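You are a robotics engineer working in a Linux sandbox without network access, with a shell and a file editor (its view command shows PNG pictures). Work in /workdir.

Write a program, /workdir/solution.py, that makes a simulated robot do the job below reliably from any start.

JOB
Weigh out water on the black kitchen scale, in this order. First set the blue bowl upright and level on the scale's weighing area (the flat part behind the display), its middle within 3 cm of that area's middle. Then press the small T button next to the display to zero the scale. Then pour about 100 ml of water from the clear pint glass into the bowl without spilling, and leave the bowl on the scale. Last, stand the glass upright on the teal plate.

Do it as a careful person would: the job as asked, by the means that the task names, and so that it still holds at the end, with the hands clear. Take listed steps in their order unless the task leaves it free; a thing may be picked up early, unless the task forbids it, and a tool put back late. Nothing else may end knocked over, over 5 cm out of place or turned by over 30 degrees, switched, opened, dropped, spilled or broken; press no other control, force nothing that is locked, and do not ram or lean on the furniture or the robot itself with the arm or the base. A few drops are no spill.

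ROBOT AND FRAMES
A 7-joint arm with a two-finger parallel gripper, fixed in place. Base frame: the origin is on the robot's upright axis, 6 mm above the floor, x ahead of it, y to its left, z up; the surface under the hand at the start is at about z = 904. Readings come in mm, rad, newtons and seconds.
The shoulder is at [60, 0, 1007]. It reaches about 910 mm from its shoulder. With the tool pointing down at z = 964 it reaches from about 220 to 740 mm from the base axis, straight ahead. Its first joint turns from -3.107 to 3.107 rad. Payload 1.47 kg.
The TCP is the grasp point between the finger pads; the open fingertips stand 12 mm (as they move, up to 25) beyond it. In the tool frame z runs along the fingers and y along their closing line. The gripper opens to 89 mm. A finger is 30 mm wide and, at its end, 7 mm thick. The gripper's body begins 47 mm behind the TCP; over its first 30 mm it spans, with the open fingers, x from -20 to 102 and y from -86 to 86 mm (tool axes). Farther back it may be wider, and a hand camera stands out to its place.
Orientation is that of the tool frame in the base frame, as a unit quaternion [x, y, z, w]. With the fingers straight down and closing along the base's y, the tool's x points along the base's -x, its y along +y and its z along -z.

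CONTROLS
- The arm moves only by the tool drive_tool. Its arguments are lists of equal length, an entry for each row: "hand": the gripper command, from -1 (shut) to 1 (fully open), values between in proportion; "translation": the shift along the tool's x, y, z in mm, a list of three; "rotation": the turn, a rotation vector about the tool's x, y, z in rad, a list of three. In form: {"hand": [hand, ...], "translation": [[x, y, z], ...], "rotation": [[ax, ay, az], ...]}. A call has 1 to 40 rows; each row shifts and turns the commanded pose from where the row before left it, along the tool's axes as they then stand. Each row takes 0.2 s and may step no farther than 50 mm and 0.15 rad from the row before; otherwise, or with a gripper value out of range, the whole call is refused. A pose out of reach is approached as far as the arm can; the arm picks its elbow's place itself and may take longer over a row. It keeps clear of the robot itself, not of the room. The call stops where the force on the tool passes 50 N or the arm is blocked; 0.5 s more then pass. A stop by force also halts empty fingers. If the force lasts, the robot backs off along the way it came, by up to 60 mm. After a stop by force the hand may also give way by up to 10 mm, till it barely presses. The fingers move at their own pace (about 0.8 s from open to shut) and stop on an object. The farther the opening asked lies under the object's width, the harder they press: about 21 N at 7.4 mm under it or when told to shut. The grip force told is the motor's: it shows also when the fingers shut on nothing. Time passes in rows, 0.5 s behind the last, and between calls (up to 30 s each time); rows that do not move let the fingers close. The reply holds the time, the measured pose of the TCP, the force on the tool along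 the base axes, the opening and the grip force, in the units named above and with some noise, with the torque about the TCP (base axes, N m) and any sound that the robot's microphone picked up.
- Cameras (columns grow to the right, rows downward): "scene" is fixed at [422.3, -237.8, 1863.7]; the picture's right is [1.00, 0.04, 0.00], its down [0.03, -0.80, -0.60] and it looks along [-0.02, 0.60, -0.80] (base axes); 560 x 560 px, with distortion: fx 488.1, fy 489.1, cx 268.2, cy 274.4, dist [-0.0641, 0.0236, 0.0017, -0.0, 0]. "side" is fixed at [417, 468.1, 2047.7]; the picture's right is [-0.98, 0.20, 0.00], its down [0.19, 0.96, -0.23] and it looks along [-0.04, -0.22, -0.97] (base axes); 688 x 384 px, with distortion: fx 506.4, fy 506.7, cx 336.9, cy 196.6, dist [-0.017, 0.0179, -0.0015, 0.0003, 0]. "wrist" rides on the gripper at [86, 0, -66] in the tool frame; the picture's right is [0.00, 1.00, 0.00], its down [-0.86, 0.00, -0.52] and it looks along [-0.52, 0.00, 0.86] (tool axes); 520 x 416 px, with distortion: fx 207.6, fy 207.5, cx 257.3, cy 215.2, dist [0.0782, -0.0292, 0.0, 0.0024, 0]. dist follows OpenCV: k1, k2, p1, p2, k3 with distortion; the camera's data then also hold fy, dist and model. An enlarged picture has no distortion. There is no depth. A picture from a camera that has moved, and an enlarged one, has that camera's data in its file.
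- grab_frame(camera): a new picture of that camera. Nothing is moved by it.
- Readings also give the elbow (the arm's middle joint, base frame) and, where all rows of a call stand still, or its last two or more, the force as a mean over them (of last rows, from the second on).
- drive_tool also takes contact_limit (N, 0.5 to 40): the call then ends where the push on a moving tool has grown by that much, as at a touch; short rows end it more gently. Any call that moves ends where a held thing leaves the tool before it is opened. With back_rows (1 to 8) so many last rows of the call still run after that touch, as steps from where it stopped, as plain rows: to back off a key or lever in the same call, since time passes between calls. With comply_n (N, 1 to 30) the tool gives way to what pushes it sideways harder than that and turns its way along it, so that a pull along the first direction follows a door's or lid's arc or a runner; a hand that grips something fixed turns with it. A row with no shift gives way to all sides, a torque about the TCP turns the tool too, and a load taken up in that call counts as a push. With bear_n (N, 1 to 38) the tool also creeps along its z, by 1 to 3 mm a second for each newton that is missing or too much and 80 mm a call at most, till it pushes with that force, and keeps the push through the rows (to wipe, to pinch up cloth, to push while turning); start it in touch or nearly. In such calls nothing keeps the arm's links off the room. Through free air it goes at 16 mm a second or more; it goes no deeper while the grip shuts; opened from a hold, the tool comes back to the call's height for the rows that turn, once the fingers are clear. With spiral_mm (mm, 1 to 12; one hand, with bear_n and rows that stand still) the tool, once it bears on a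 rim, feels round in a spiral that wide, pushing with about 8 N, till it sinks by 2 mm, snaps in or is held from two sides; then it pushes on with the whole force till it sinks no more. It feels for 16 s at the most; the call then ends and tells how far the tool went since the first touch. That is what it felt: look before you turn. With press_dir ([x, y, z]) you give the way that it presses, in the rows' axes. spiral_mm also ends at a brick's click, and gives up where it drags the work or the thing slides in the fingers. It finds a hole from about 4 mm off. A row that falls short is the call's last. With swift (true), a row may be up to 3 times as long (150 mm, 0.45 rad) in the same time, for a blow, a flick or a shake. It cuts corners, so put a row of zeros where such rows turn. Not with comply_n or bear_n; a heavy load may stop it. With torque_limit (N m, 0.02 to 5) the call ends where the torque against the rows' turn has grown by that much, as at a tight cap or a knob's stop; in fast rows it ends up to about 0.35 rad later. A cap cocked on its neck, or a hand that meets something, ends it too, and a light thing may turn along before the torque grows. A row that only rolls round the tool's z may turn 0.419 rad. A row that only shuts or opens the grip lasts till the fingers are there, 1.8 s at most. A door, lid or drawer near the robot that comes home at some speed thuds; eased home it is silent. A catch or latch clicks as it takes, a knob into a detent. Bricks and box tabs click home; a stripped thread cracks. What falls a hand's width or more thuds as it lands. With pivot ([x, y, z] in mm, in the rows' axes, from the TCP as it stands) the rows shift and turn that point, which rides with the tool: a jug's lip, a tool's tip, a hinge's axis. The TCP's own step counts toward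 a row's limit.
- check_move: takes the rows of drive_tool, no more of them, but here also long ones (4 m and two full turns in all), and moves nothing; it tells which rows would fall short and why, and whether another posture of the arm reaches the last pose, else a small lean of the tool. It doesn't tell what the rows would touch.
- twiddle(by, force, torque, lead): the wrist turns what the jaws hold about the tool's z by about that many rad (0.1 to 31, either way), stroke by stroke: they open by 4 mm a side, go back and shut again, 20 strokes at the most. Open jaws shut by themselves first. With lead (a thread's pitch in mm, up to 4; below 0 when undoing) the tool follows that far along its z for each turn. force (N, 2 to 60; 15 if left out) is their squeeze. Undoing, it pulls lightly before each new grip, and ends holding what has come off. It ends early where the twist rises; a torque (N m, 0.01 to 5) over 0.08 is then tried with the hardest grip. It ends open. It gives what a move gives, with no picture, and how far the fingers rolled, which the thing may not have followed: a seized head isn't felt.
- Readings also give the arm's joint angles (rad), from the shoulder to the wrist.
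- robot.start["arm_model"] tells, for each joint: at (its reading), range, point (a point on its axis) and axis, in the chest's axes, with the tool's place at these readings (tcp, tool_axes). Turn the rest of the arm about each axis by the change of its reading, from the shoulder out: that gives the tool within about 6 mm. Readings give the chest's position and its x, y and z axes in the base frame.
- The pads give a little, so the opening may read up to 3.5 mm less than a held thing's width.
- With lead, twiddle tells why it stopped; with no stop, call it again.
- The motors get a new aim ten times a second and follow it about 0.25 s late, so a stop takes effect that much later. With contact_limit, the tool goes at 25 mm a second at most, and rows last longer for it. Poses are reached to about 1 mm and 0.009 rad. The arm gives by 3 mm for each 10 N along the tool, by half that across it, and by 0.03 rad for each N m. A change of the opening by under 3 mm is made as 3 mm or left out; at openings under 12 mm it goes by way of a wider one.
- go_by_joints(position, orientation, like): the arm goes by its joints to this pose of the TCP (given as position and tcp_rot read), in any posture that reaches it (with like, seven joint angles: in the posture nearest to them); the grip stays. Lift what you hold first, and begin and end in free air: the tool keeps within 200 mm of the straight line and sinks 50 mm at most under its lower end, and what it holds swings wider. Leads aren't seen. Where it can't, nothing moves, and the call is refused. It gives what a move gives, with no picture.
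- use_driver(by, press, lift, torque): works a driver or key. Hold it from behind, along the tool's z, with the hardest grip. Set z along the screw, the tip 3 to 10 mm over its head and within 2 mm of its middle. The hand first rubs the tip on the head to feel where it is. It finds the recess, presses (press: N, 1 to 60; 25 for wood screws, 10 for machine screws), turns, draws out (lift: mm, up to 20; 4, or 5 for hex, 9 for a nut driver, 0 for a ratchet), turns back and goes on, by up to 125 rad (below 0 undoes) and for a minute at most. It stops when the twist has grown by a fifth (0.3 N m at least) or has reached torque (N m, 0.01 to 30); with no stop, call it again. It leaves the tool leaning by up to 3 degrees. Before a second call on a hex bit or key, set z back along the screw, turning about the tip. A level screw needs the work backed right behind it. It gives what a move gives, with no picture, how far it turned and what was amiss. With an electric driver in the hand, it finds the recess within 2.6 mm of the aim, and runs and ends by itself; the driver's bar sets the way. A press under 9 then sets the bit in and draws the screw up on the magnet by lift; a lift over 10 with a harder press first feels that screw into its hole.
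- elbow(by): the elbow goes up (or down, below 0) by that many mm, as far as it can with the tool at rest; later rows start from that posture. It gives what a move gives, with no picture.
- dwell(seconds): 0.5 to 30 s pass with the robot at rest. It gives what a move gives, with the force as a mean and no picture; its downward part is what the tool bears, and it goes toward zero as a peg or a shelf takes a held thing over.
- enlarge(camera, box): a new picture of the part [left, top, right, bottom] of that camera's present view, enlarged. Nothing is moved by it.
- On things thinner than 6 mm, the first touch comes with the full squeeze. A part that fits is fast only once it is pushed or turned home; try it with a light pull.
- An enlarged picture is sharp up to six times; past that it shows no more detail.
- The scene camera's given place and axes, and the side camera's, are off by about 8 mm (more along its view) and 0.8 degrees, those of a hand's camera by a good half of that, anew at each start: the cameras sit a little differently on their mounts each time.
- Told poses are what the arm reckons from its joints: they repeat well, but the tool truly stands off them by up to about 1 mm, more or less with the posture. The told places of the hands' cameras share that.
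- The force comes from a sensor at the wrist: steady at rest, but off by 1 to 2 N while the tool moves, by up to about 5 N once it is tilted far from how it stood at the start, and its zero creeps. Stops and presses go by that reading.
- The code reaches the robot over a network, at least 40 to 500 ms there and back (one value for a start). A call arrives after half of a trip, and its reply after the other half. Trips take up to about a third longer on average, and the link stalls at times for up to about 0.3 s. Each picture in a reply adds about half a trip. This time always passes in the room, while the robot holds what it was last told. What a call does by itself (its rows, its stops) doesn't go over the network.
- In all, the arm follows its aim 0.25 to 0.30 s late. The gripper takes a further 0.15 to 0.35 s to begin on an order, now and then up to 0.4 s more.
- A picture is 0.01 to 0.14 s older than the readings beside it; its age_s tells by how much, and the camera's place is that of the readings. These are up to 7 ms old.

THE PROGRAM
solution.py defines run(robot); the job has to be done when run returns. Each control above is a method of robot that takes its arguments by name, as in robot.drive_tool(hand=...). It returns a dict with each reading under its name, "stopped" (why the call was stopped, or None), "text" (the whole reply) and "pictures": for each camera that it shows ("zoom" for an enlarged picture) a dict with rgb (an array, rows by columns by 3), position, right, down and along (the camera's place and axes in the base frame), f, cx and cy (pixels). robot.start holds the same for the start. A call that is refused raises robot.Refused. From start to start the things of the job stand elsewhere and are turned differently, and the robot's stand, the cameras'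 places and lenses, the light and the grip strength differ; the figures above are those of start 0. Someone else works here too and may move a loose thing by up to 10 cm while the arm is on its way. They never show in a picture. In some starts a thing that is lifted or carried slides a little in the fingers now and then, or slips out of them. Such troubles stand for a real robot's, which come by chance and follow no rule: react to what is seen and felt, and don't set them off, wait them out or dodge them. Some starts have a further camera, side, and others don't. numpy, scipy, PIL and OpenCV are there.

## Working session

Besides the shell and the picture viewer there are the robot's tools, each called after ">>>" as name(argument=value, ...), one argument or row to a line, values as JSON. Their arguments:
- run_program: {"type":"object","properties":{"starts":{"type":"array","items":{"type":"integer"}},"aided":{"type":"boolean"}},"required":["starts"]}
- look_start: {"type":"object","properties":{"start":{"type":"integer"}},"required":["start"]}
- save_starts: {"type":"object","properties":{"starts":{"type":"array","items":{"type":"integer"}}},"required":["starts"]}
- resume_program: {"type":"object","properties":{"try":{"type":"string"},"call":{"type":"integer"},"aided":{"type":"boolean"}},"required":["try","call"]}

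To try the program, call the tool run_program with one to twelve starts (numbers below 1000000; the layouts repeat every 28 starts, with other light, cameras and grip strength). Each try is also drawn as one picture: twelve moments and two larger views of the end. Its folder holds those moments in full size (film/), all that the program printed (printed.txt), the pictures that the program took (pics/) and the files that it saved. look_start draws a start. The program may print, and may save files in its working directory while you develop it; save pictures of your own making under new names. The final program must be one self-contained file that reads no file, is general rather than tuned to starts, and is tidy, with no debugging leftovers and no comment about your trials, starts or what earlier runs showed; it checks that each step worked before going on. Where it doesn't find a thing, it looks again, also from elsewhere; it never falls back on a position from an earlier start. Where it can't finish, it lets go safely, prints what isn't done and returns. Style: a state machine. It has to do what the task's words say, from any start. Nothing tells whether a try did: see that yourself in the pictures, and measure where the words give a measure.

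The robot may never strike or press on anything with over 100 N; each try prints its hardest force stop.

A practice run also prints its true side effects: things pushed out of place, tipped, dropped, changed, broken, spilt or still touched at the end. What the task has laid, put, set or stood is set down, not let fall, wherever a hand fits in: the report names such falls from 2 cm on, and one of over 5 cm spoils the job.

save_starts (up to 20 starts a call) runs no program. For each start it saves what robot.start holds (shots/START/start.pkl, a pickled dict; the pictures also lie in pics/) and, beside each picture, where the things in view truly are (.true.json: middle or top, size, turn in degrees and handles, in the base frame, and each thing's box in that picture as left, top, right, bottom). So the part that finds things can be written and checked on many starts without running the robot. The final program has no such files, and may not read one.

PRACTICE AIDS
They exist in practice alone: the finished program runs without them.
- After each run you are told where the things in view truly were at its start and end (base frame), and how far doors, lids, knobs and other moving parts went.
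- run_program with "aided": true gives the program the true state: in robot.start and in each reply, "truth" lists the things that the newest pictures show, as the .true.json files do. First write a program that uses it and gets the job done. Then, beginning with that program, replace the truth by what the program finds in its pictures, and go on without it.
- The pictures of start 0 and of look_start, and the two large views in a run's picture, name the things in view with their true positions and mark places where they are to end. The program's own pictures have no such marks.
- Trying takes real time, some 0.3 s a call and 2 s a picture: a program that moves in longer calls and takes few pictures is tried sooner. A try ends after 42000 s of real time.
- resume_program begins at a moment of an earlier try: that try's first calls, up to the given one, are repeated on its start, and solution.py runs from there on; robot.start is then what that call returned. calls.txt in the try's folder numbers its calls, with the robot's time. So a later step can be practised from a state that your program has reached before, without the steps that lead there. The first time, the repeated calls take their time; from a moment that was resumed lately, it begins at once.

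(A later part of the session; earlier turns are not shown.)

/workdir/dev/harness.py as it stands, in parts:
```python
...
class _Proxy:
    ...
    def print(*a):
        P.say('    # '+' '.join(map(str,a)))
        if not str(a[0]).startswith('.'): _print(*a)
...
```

View /tmp/t.png

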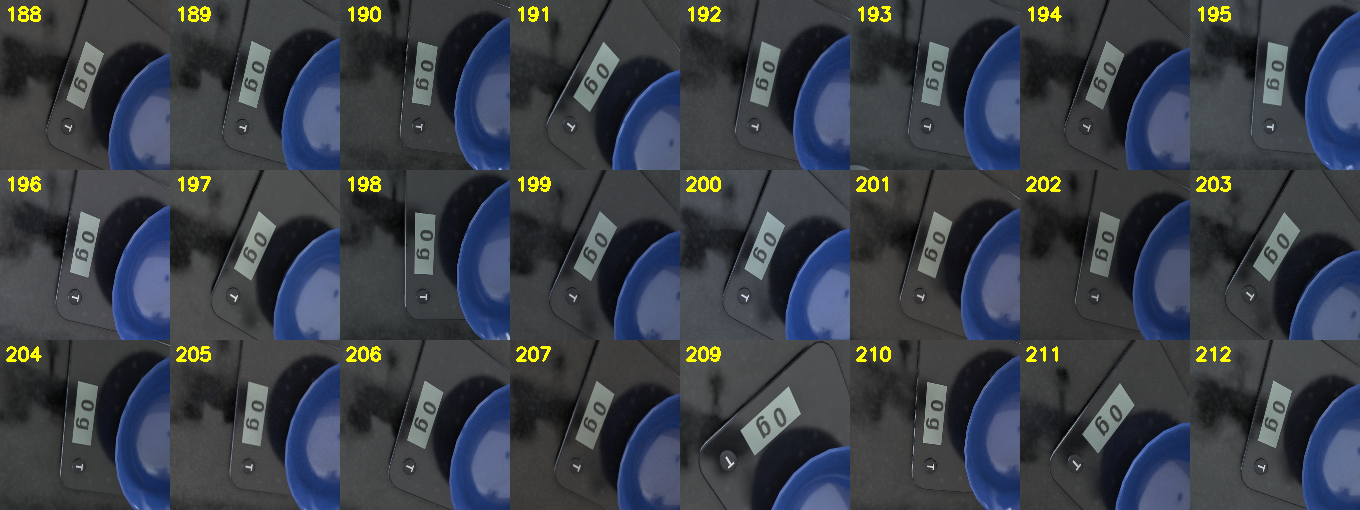

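View /tmp/m.png

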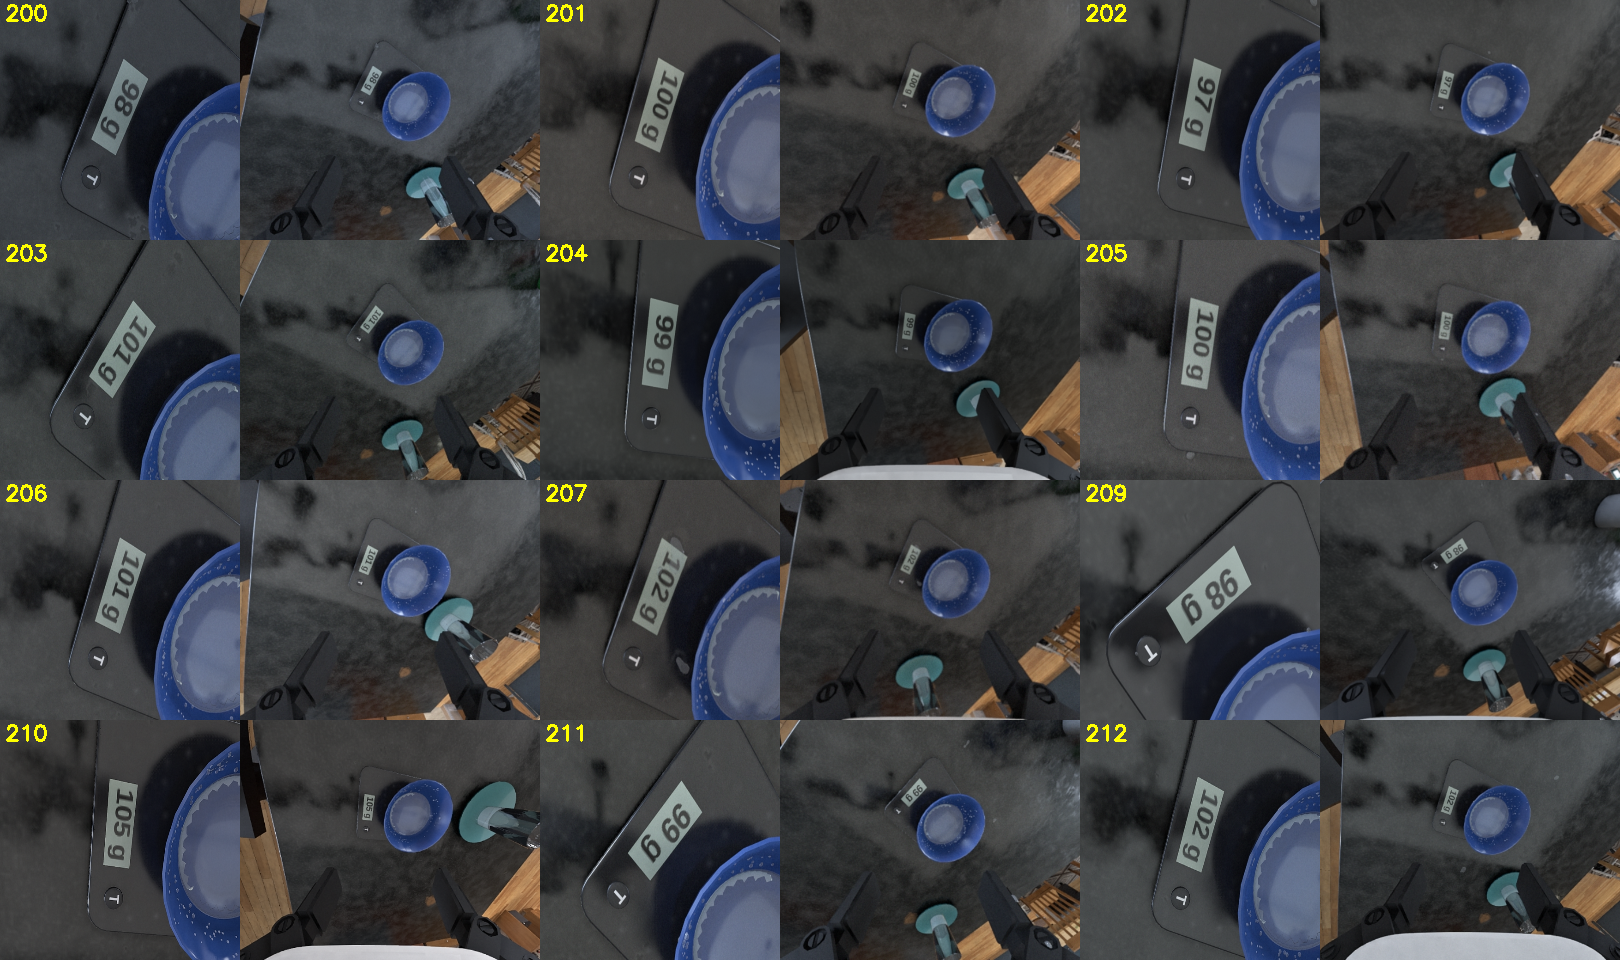

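>>> run_program(
  starts=[208,213,214,215,216,1001,52017,98765,300123,654321,777777,912346],
)

```text
start 208: the simulator could not run this start; take another

start 213: the program ran to its end; ended at 189 s after 131 calls; force stops 0; side effects: none; picture: runs/036_start213/film.png
truly, at the start (base frame, mm): prep bowl middle [178.0, 494.0, 945.0], turned 30.0 degrees; kitchen scale pan top [373.0, 376.0, 927.0], turned -51.0 degrees; kitchen scale tare button middle [326.0, 268.0, 928.0], slid to -0.0 (shut 0.0, open 2.0); pint glass middle [470.0, 225.0, 983.0], turned 126.0 degrees; side plate middle [661.0, 276.0, 919.0], turned -124.0 degrees; kitchen scale middle [359.0, 365.0, 918.0], turned -51.0 degrees
truly, at the end (base frame, mm): prep bowl middle [378.0, 372.0, 963.0], turned -2.0 degrees; kitchen scale pan top [373.0, 376.0, 927.0], turned -51.0 degrees; kitchen scale tare button middle [326.0, 268.0, 928.0], slid to -0.0 (shut 0.0, open 2.0); pint glass middle [662.0, 270.0, 989.0], turned 113.0 degrees; side plate middle [661.0, 276.0, 919.0], turned -124.0 degrees; kitchen scale middle [359.0, 365.0, 918.0], turned -51.0 degrees
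truly, parts that move: kitchen scale tare button slides from 0 (shut) to 2 (open) mm: -0 at the start, -0 to 0.9 on the way, -0 at the end
The scale shows 97 g.
The scale shows 97 g.

start 214: the program ran to its end; ended at 192 s after 149 calls; force stops 0; side effects: none; picture: runs/036_start214/film.png
truly, at the start (base frame, mm): prep bowl middle [45.0, 645.0, 937.0], turned 15.0 degrees; kitchen scale pan top [243.0, 521.0, 919.0], turned -44.0 degrees; kitchen scale tare button middle [211.0, 407.0, 920.0], slid to -0.0 (shut 0.0, open 2.0); pint glass middle [495.0, 299.0, 975.0], turned 21.0 degrees; side plate middle [431.0, 680.0, 911.0], turned 19.0 degrees; kitchen scale middle [230.0, 508.0, 910.0], turned -44.0 degrees
truly, at the end (base frame, mm): prep bowl middle [242.0, 523.0, 955.0], turned -1.0 degrees; kitchen scale pan top [243.0, 521.0, 919.0], turned -44.0 degrees; kitchen scale tare button middle [211.0, 408.0, 920.0], slid to -0.0 (shut 0.0, open 2.0); pint glass middle [428.0, 680.0, 981.0], turned 48.0 degrees; side plate middle [431.0, 680.0, 911.0], turned 19.0 degrees; kitchen scale middle [231.0, 508.0, 910.0], turned -44.0 degrees
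truly, parts that move: kitchen scale tare button slides from 0 (shut) to 2 (open) mm: -0 at the start, -0 to 1.8 on the way, -0 at the end; soap dispenser pump slides from 0 (shut) to 13 (open) mm: -0 at the start, -0 to -0 on the way, -0 at the end
Trouble: the bowl has been moved.
The scale shows 107 g.
The scale shows 107 g.

start 215: the program ran to its end; ended at 218 s after 130 calls; force stops 0; side effects: none; picture: runs/036_start215/film.png
truly, at the start (base frame, mm): prep bowl middle [469.0, 315.0, 955.0], turned -89.0 degrees; kitchen scale pan top [559.0, 82.0, 937.0], turned -87.0 degrees; kitchen scale tare button middle [458.0, 21.0, 938.0], slid to -0.0 (shut 0.0, open 2.0); pint glass middle [347.0, -139.0, 993.0], turned 38.0 degrees; side plate middle [761.0, -343.0, 929.0], turned 27.0 degrees; mug middle [576.0, 508.0, 963.0], turned 133.0 degrees; kitchen scale middle [541.0, 81.0, 928.0], turned -87.0 degrees
truly, at the end (base frame, mm): prep bowl middle [558.0, 82.0, 973.0], turned -117.0 degrees; kitchen scale pan top [559.0, 82.0, 937.0], turned -87.0 degrees; kitchen scale tare button middle [458.0, 21.0, 938.0], slid to -0.0 (shut 0.0, open 2.0); pint glass middle [761.0, -343.0, 999.0], turned -3.0 degrees; side plate middle [761.0, -343.0, 929.0], turned 27.0 degrees; kitchen scale middle [541.0, 81.0, 928.0], turned -87.0 degrees
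truly, parts that move: kitchen scale tare button slides from 0 (shut) to 2 (open) mm: -0 at the start, -0 to 0.8 on the way, -0 at the end; peninsula second drawer slides from 0 (shut) to 410 (open) mm: 0 at the start, 0 to 0 on the way, 0 at the end
The scale shows 98 g.
The scale shows 98 g.

start 216: the program ran to its end; ended at 282 s after 185 calls; force stops 0; side effects: none; picture: runs/036_start216/film.png
truly, at the start (base frame, mm): prep bowl middle [151.0, 675.0, 939.0], turned -178.0 degrees; kitchen scale pan top [335.0, 545.0, 921.0], turned -48.0 degrees; kitchen scale tare button middle [295.0, 435.0, 922.0], slid to -0.0 (shut 0.0, open 2.0); pint glass middle [526.0, 233.0, 977.0], turned 72.0 degrees; side plate middle [664.0, 517.0, 913.0], turned -36.0 degrees; kitchen scale middle [322.0, 533.0, 912.0], turned -48.0 degrees
truly, at the end (base frame, mm): prep bowl middle [339.0, 545.0, 957.0], turned 159.0 degrees; kitchen scale pan top [335.0, 546.0, 921.0], turned -48.0 degrees; kitchen scale tare button middle [295.0, 435.0, 922.0], slid to -0.0 (shut 0.0, open 2.0); pint glass middle [662.0, 516.0, 983.0], turned 63.0 degrees; side plate middle [664.0, 517.0, 913.0], turned -36.0 degrees; kitchen scale middle [322.0, 534.0, 912.0], turned -48.0 degrees
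truly, parts that move: kitchen scale tare button slides from 0 (shut) to 2 (open) mm: -0 at the start, -0 to 1.2 on the way, -0 at the end; soap dispenser pump slides from 0 (shut) to 13 (open) mm: -0 at the start, -0 to -0 on the way, -0 at the end
Trouble: the glass has shifted in the fingers.
The scale shows 102 g.
The scale shows 102 g.

start 1001: the program ran to its end; ended at 195 s after 130 calls; force stops 0; side effects: none; picture: runs/036_start1001/film.png
truly, at the start (base frame, mm): prep bowl middle [138.0, 534.0, 954.0], turned -69.0 degrees; kitchen scale pan top [318.0, 427.0, 936.0], turned -46.0 degrees; kitchen scale tare button middle [281.0, 315.0, 937.0], slid to -0.0 (shut 0.0, open 2.0); pint glass middle [596.0, 100.0, 992.0], turned 158.0 degrees; side plate middle [709.0, 271.0, 928.0], turned -87.0 degrees
truly, at the end (base frame, mm): prep bowl middle [322.0, 424.0, 972.0], turned -97.0 degrees; kitchen scale pan top [318.0, 427.0, 936.0], turned -46.0 degrees; kitchen scale tare button middle [281.0, 315.0, 937.0], slid to -0.0 (shut 0.0, open 2.0); pint glass middle [708.0, 273.0, 998.0], turned 151.0 degrees; side plate middle [709.0, 271.0, 928.0], turned -87.0 degrees; kitchen scale middle [305.0, 415.0, 927.0], turned -46.0 degrees
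truly, parts that move: kitchen scale tare button slides from 0 (shut) to 2 (open) mm: -0 at the start, -0 to 1 on the way, -0 at the end
The scale shows 104 g.
The scale shows 104 g.

start 52017: the program ran to its end; ended at 172 s after 130 calls; force stops 0; side effects: none; picture: runs/036_start52017/film.png
truly, at the start (base frame, mm): prep bowl middle [138.0, 534.0, 950.0], turned -69.0 degrees; kitchen scale pan top [318.0, 427.0, 933.0], turned -46.0 degrees; kitchen scale tare button middle [281.0, 315.0, 934.0], slid to -0.0 (shut 0.0, open 2.0); pint glass middle [596.0, 100.0, 989.0], turned 158.0 degrees; side plate middle [709.0, 271.0, 924.0], turned -87.0 degrees; kitchen scale middle [305.0, 414.0, 924.0], turned -46.0 degrees
truly, at the end (base frame, mm): prep bowl middle [320.0, 428.0, 968.0], turned -96.0 degrees; kitchen scale pan top [318.0, 427.0, 933.0], turned -46.0 degrees; kitchen scale tare button middle [281.0, 315.0, 934.0], slid to -0.0 (shut 0.0, open 2.0); pint glass middle [710.0, 269.0, 995.0], turned 148.0 degrees; side plate middle [709.0, 271.0, 924.0], turned -87.0 degrees; kitchen scale middle [305.0, 415.0, 924.0], turned -46.0 degrees
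truly, parts that move: kitchen scale tare button slides from 0 (shut) to 2 (open) mm: -0 at the start, -0 to 1.4 on the way, -0 at the end
The scale shows 98 g.
The scale shows 98 g.

start 98765: the program ran to its end; ended at 241 s after 131 calls; force stops 0; side effects: none; picture: runs/036_start98765/film.png
truly, at the start (base frame, mm): prep bowl middle [246.0, 585.0, 955.0], turned -88.0 degrees; kitchen scale pan top [427.0, 447.0, 937.0], turned -48.0 degrees; kitchen scale tare button middle [386.0, 337.0, 938.0], slid to -0.0 (shut 0.0, open 2.0); pint glass middle [741.0, 135.0, 993.0], turned -143.0 degrees; side plate middle [693.0, 379.0, 929.0], turned 101.0 degrees
truly, at the end (base frame, mm): prep bowl middle [429.0, 447.0, 973.0], turned -110.0 degrees; kitchen scale pan top [427.0, 447.0, 937.0], turned -48.0 degrees; kitchen scale tare button middle [386.0, 337.0, 938.0], slid to -0.0 (shut 0.0, open 2.0); pint glass middle [692.0, 381.0, 999.0], turned -127.0 degrees; side plate middle [693.0, 379.0, 929.0], turned 101.0 degrees; kitchen scale middle [413.0, 435.0, 928.0], turned -48.0 degrees
truly, parts that move: kitchen scale tare button slides from 0 (shut) to 2 (open) mm: -0 at the start, -0 to 1.3 on the way, -0 at the end
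The scale shows 102 g.
The scale shows 102 g.

start 300123: the program ran to its end; ended at 187 s after 130 calls; force stops 0; side effects: none; picture: runs/036_start300123/film.png
truly, at the start (base frame, mm): prep bowl middle [109.0, 555.0, 943.0], turned -44.0 degrees; kitchen scale pan top [337.0, 453.0, 925.0], turned -42.0 degrees; kitchen scale tare button middle [309.0, 339.0, 926.0], slid to -0.0 (shut 0.0, open 2.0); pint glass middle [343.0, 147.0, 981.0], turned 83.0 degrees; side plate middle [781.0, 296.0, 917.0], turned 72.0 degrees; kitchen scale middle [325.0, 439.0, 916.0], turned -42.0 degrees
truly, at the end (base frame, mm): prep bowl middle [335.0, 455.0, 961.0], turned -69.0 degrees; kitchen scale pan top [337.0, 453.0, 925.0], turned -42.0 degrees; kitchen scale tare button middle [309.0, 339.0, 926.0], slid to -0.0 (shut 0.0, open 2.0); pint glass middle [778.0, 294.0, 987.0], turned 46.0 degrees; side plate middle [781.0, 296.0, 917.0], turned 72.0 degrees; kitchen scale middle [325.0, 439.0, 916.0], turned -42.0 degrees
truly, parts that move: kitchen scale tare button slides from 0 (shut) to 2 (open) mm: -0 at the start, -0 to 1.5 on the way, -0 at the end; peninsula second drawer slides from 0 (shut) to 410 (open) mm: 0 at the start, 0 to 0 on the way, 0 at the end
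The scale shows 96 g.
The scale shows 96 g.

start 654321: the program ran to its end; ended at 178 s after 130 calls; force stops 0; side effects: none; picture: runs/036_start654321/film.png
truly, at the start (base frame, mm): prep bowl middle [178.0, 494.0, 944.0], turned 30.0 degrees; kitchen scale pan top [373.0, 376.0, 927.0], turned -51.0 degrees; kitchen scale tare button middle [326.0, 268.0, 928.0], slid to -0.0 (shut 0.0, open 2.0); pint glass middle [470.0, 225.0, 983.0], turned 126.0 degrees; side plate middle [661.0, 276.0, 919.0], turned -124.0 degrees; kitchen scale middle [359.0, 365.0, 918.0], turned -51.0 degrees
truly, at the end (base frame, mm): prep bowl middle [376.0, 373.0, 962.0], turned -1.0 degrees; kitchen scale pan top [373.0, 376.0, 927.0], turned -51.0 degrees; kitchen scale tare button middle [326.0, 268.0, 928.0], slid to -0.0 (shut 0.0, open 2.0); pint glass middle [659.0, 275.0, 989.0], turned 119.0 degrees; side plate middle [661.0, 276.0, 919.0], turned -124.0 degrees; kitchen scale middle [359.0, 365.0, 918.0], turned -51.0 degrees
truly, parts that move: kitchen scale tare button slides from 0 (shut) to 2 (open) mm: -0 at the start, -0 to 1.5 on the way, -0 at the end
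The scale shows 101 g.
The scale shows 101 g.

start 777777: the program ran to its end; ended at 217 s after 130 calls; force stops 0; side effects: none; picture: runs/036_start777777/film.png
truly, at the start (base frame, mm): prep bowl middle [138.0, 534.0, 944.0], turned -69.0 degrees; kitchen scale pan top [318.0, 427.0, 927.0], turned -46.0 degrees; kitchen scale tare button middle [281.0, 315.0, 928.0], slid to -0.0 (shut 0.0, open 2.0); pint glass middle [596.0, 100.0, 983.0], turned 158.0 degrees; side plate middle [709.0, 271.0, 918.0], turned -87.0 degrees; kitchen scale middle [305.0, 414.0, 918.0], turned -46.0 degrees
truly, at the end (base frame, mm): prep bowl middle [319.0, 426.0, 962.0], turned -95.0 degrees; kitchen scale pan top [318.0, 427.0, 927.0], turned -46.0 degrees; kitchen scale tare button middle [281.0, 315.0, 928.0], slid to -0.0 (shut 0.0, open 2.0); pint glass middle [704.0, 269.0, 989.0], turned 139.0 degrees; side plate middle [709.0, 271.0, 918.0], turned -87.0 degrees; kitchen scale middle [305.0, 415.0, 918.0], turned -46.0 degrees
truly, parts that move: kitchen scale tare button slides from 0 (shut) to 2 (open) mm: -0 at the start, -0 to 1.4 on the way, -0 at the end
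The scale shows 102 g.
The scale shows 102 g.

start 912346: the program ran to its end; ended at 410 s after 288 calls; force stops 0; side effects: none; picture: runs/036_start912346/film.png
truly, at the start (base frame, mm): prep bowl middle [117.0, 527.0, 940.0], turned -44.0 degrees; kitchen scale pan top [353.0, 421.0, 922.0], turned -43.0 degrees; kitchen scale tare button middle [323.0, 308.0, 923.0], slid to -0.0 (shut 0.0, open 2.0); pint glass middle [538.0, 76.0, 978.0], turned -146.0 degrees; side plate middle [528.0, 601.0, 914.0], turned 35.0 degrees; kitchen scale middle [341.0, 408.0, 913.0], turned -43.0 degrees
truly, at the end (base frame, mm): prep bowl middle [355.0, 424.0, 958.0], turned -72.0 degrees; kitchen scale pan top [353.0, 421.0, 922.0], turned -43.0 degrees; kitchen scale tare button middle [323.0, 308.0, 923.0], slid to -0.0 (shut 0.0, open 2.0); pint glass middle [528.0, 600.0, 984.0], turned -126.0 degrees; side plate middle [528.0, 601.0, 914.0], turned 35.0 degrees; kitchen scale middle [341.0, 408.0, 913.0], turned -43.0 degrees
truly, parts that move: kitchen scale tare button slides from 0 (shut) to 2 (open) mm: -0 at the start, -0 to 0.8 on the way, -0 at the end
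The scale shows 71 g.
Trouble: the glass has shifted in the fingers.
The scale shows 71 g.
Trouble: the glass has shifted in the fingers.
The scale shows 71 g.
The scale shows 93 g.
The scale shows 93 g.
```

```bash
cd /workdir && ls -d runs/036_*; [ -z "$(ls runs/036_start208/pics 2>/dev/null)" ] && echo "no 208 pics"; ls runs/036_start912346/pics | grep png | tr '\n' ' '; python3 - <<'E'
import sys,glob,cv2,numpy as np,os
ims=[]
for r in sorted(glob.glob('/workdir/runs/036_*')):
    z=sorted(glob.glob(r+'/pics/*zoom*.png')); w=sorted(glob.glob(r+'/pics/*wrist.png'))
    if not z: continue
    a=cv2.resize(cv2.imread(z[-1]),(240,240)); b=cv2.resize(cv2.imread(w[-1]),(300,240))
    im=np.hstack([a,b]); cv2.putText(im,r.split('start')[-1],(5,20),0,0.7,(0,255,255),2); ims.append(im)
while len(ims)%3: ims.append(ims[0]*0)
cv2.imwrite('/tmp/m.png',np.vstack([np.hstack(ims[i:i+3]) for i in range(0,len(ims),3)]))
E
```

```text
runs/036_start1001
runs/036_start213
runs/036_start214
runs/036_start215
runs/036_start216
runs/036_start300123
runs/036_start52017
runs/036_start654321
runs/036_start777777
runs/036_start912346
runs/036_start98765
no 208 pics
000_scene.png 000_side.png 000_wrist.png 001_scene.png 002_side.png 003_wrist.png 005_wrist.png 007_wrist.png 008_zoom.png 010_zoom.png 011_zoom.png 013_wrist.png 014_zoom.png 016_wrist.png 017_zoom.png 020_wrist.png 021_zoom.png 022_scene.png 023_side.png 024_wrist.png 027_wrist.png 029_wrist.png 032_wrist.png 034_wrist.png 041_wrist.png 049_wrist.png 052_wrist.png 053_wrist.png 054_zoom.png 055_wrist.png 056_zoom.png 057_wrist.png 069_wrist.png 070_wrist.png 071_zoom.png 072_wrist.png 073_zoom.png 075_wrist.png 078_wrist.png 081_wrist.png 084_wrist.png 086_wrist.png 088_wrist.png 089_zoom.png 090_wrist.png 093_wrist.png 095_wrist.png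 113_side.png 114_wrist.png 117_side.png 118_wrist.png 123_wrist.png 125_wrist.png 126_zoom.png 128_wrist.png 129_zoom.png 130_wrist.png 133_wrist.png 136_wrist.png 143_wrist.png 145_wrist.png 149_wrist.png 151_wrist.png 153_wrist.png 155_wrist.png 158_wrist.png 160_wrist.png 176_side.png 177_wrist.png 178_wrist.png 179_wrist.png 183_wrist.png 185_wrist.png 192_wrist.png 194_wrist.png 195_wrist.png 196_zoom.png 197_wrist.png 198_zoom.png 199_wrist.png 201_wrist.png 204_wrist.png 207_wrist.png 209_wrist.png 211_wrist.png 213_wrist.png 215_wrist.png 218_wrist.png 233_side.png 234_wrist.png 235_wrist.png 237_wrist.png 240_wrist.png 242_wrist.png 249_wrist.png 251_wrist.png 252_wrist.png 253_zoom.png 254_wrist.png 255_zoom.png 256_wrist.png 258_wrist.png 260_wrist.png 264_wrist.png 266_wrist.png 268_wrist.png 270_wrist.png 272_wrist.png 274_wrist.png 290_side.png 291_wrist.png 293_side.png 294_wrist.png 299_wrist.png 301_wrist.png 302_zoom.png 303_wrist.png 304_zoom.png 305_wrist.png 307_wrist.png 309_side.png 310_wrist.png 312_side.png 313_wrist.png 318_wrist.png 321_wrist.png 323_wrist.png 324_wrist.png 325_zoom.png 326_wrist.png 327_zoom.png 328_wrist.png 
```

View /tmp/m.png

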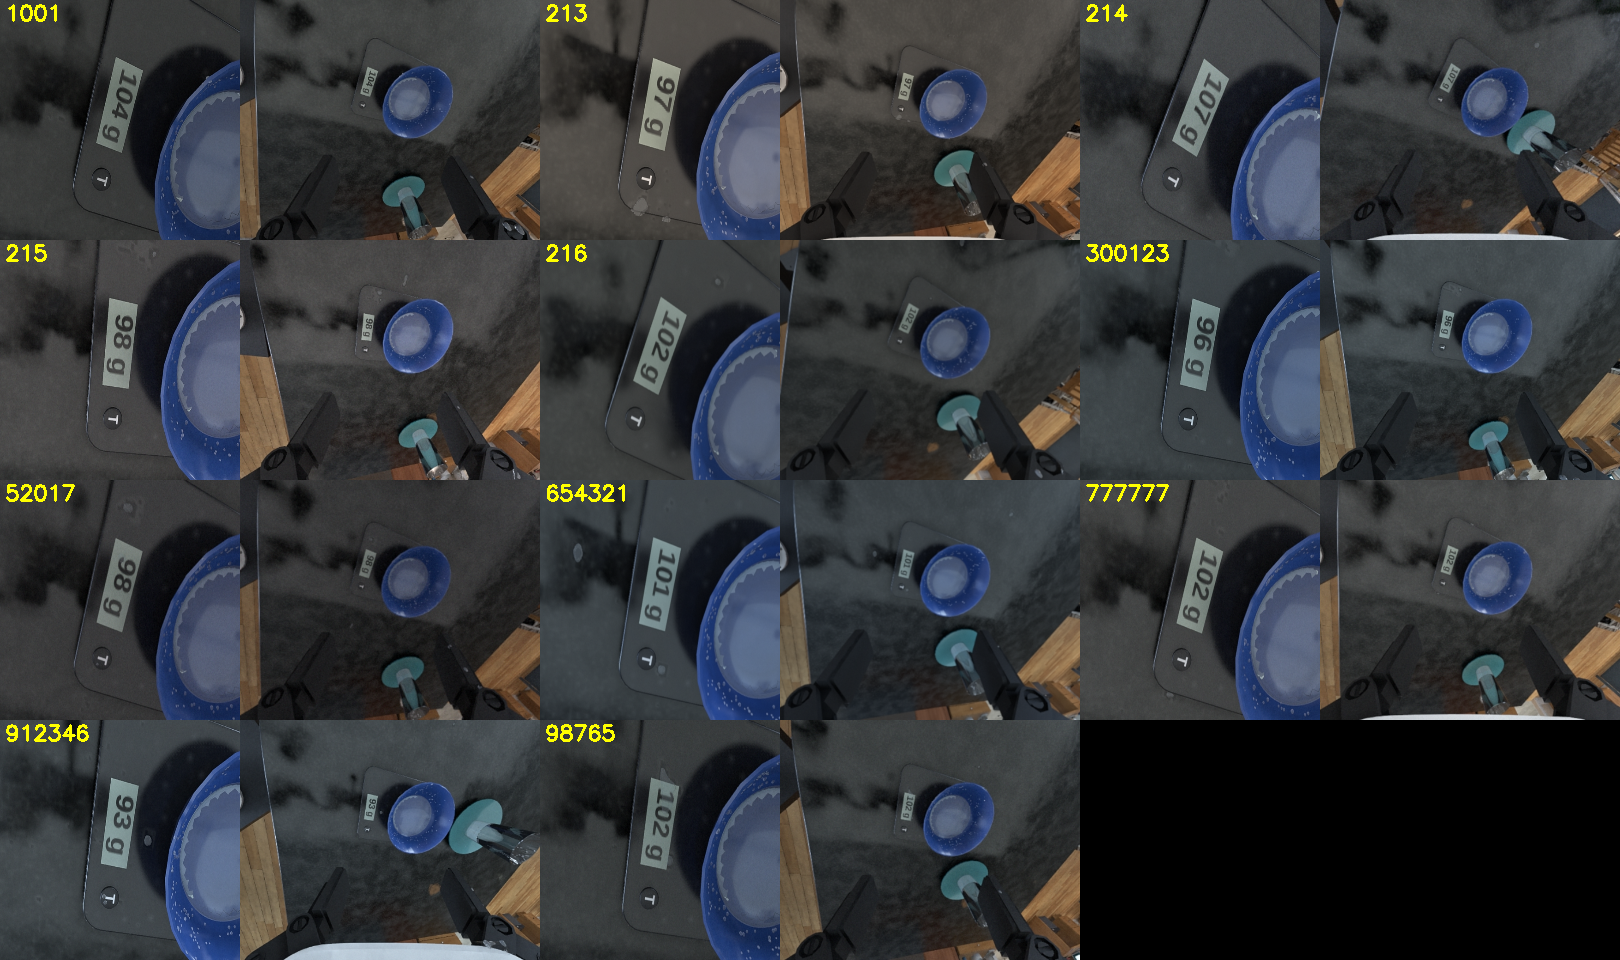

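```bash
cd /workdir && python3 - <<'E'
import cv2,numpy as np
ims=[]
for n in (114,118,123,130,177,234,294,299):
    im=cv2.resize(cv2.imread(f'runs/036_start912346/pics/{n:03d}_wrist.png'),(416,333)); im=cv2.convertScaleAbs(im,alpha=1.5)
    cv2.putText(im,str(n),(5,20),0,0.7,(0,255,255),2); ims.append(im)
cv2.imwrite('/tmp/m.png',np.vstack([np.hstack(ims[i:i+4]) for i in (0,4)]))
E
```

```text
(no output)
```

View /tmp/m.png

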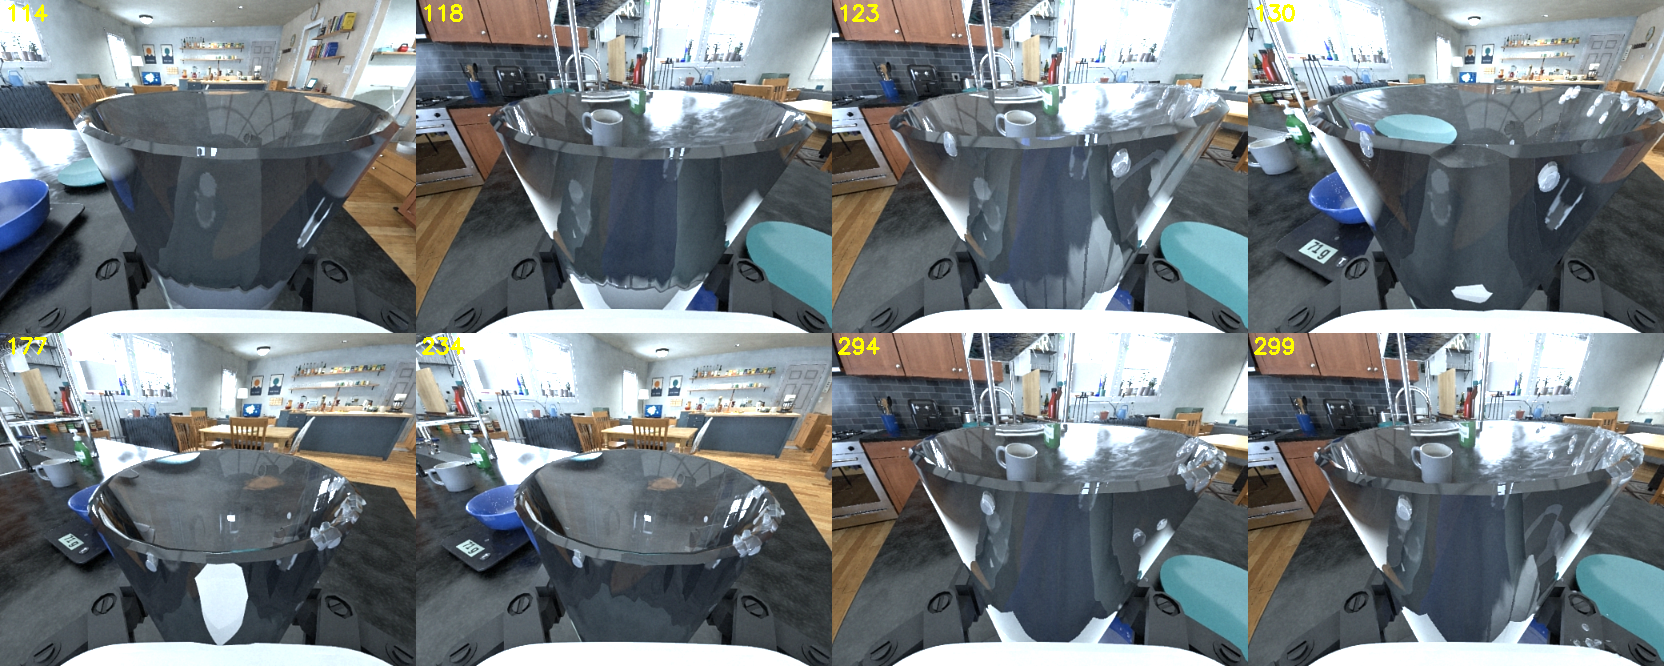

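```bash
cd /workdir && cmp solution.py runs/036_start912346/solution.py && cmp solution.py runs/033_start188/solution.py && echo same; grep -nE "open\(|imread|imwrite|pickle|truth|np\.load|np\.save" solution.py; python3 -c "import solution; print('imports')"; grep -h Trouble runs/03[346]_*/printed.txt | sort | uniq -c; rm -rf __pycache__
```

```text
same
imports
      5 Trouble: the bowl has been moved.
      3 Trouble: the glass has shifted in the fingers.
      1 Trouble: the hand met something beside the glass.
```

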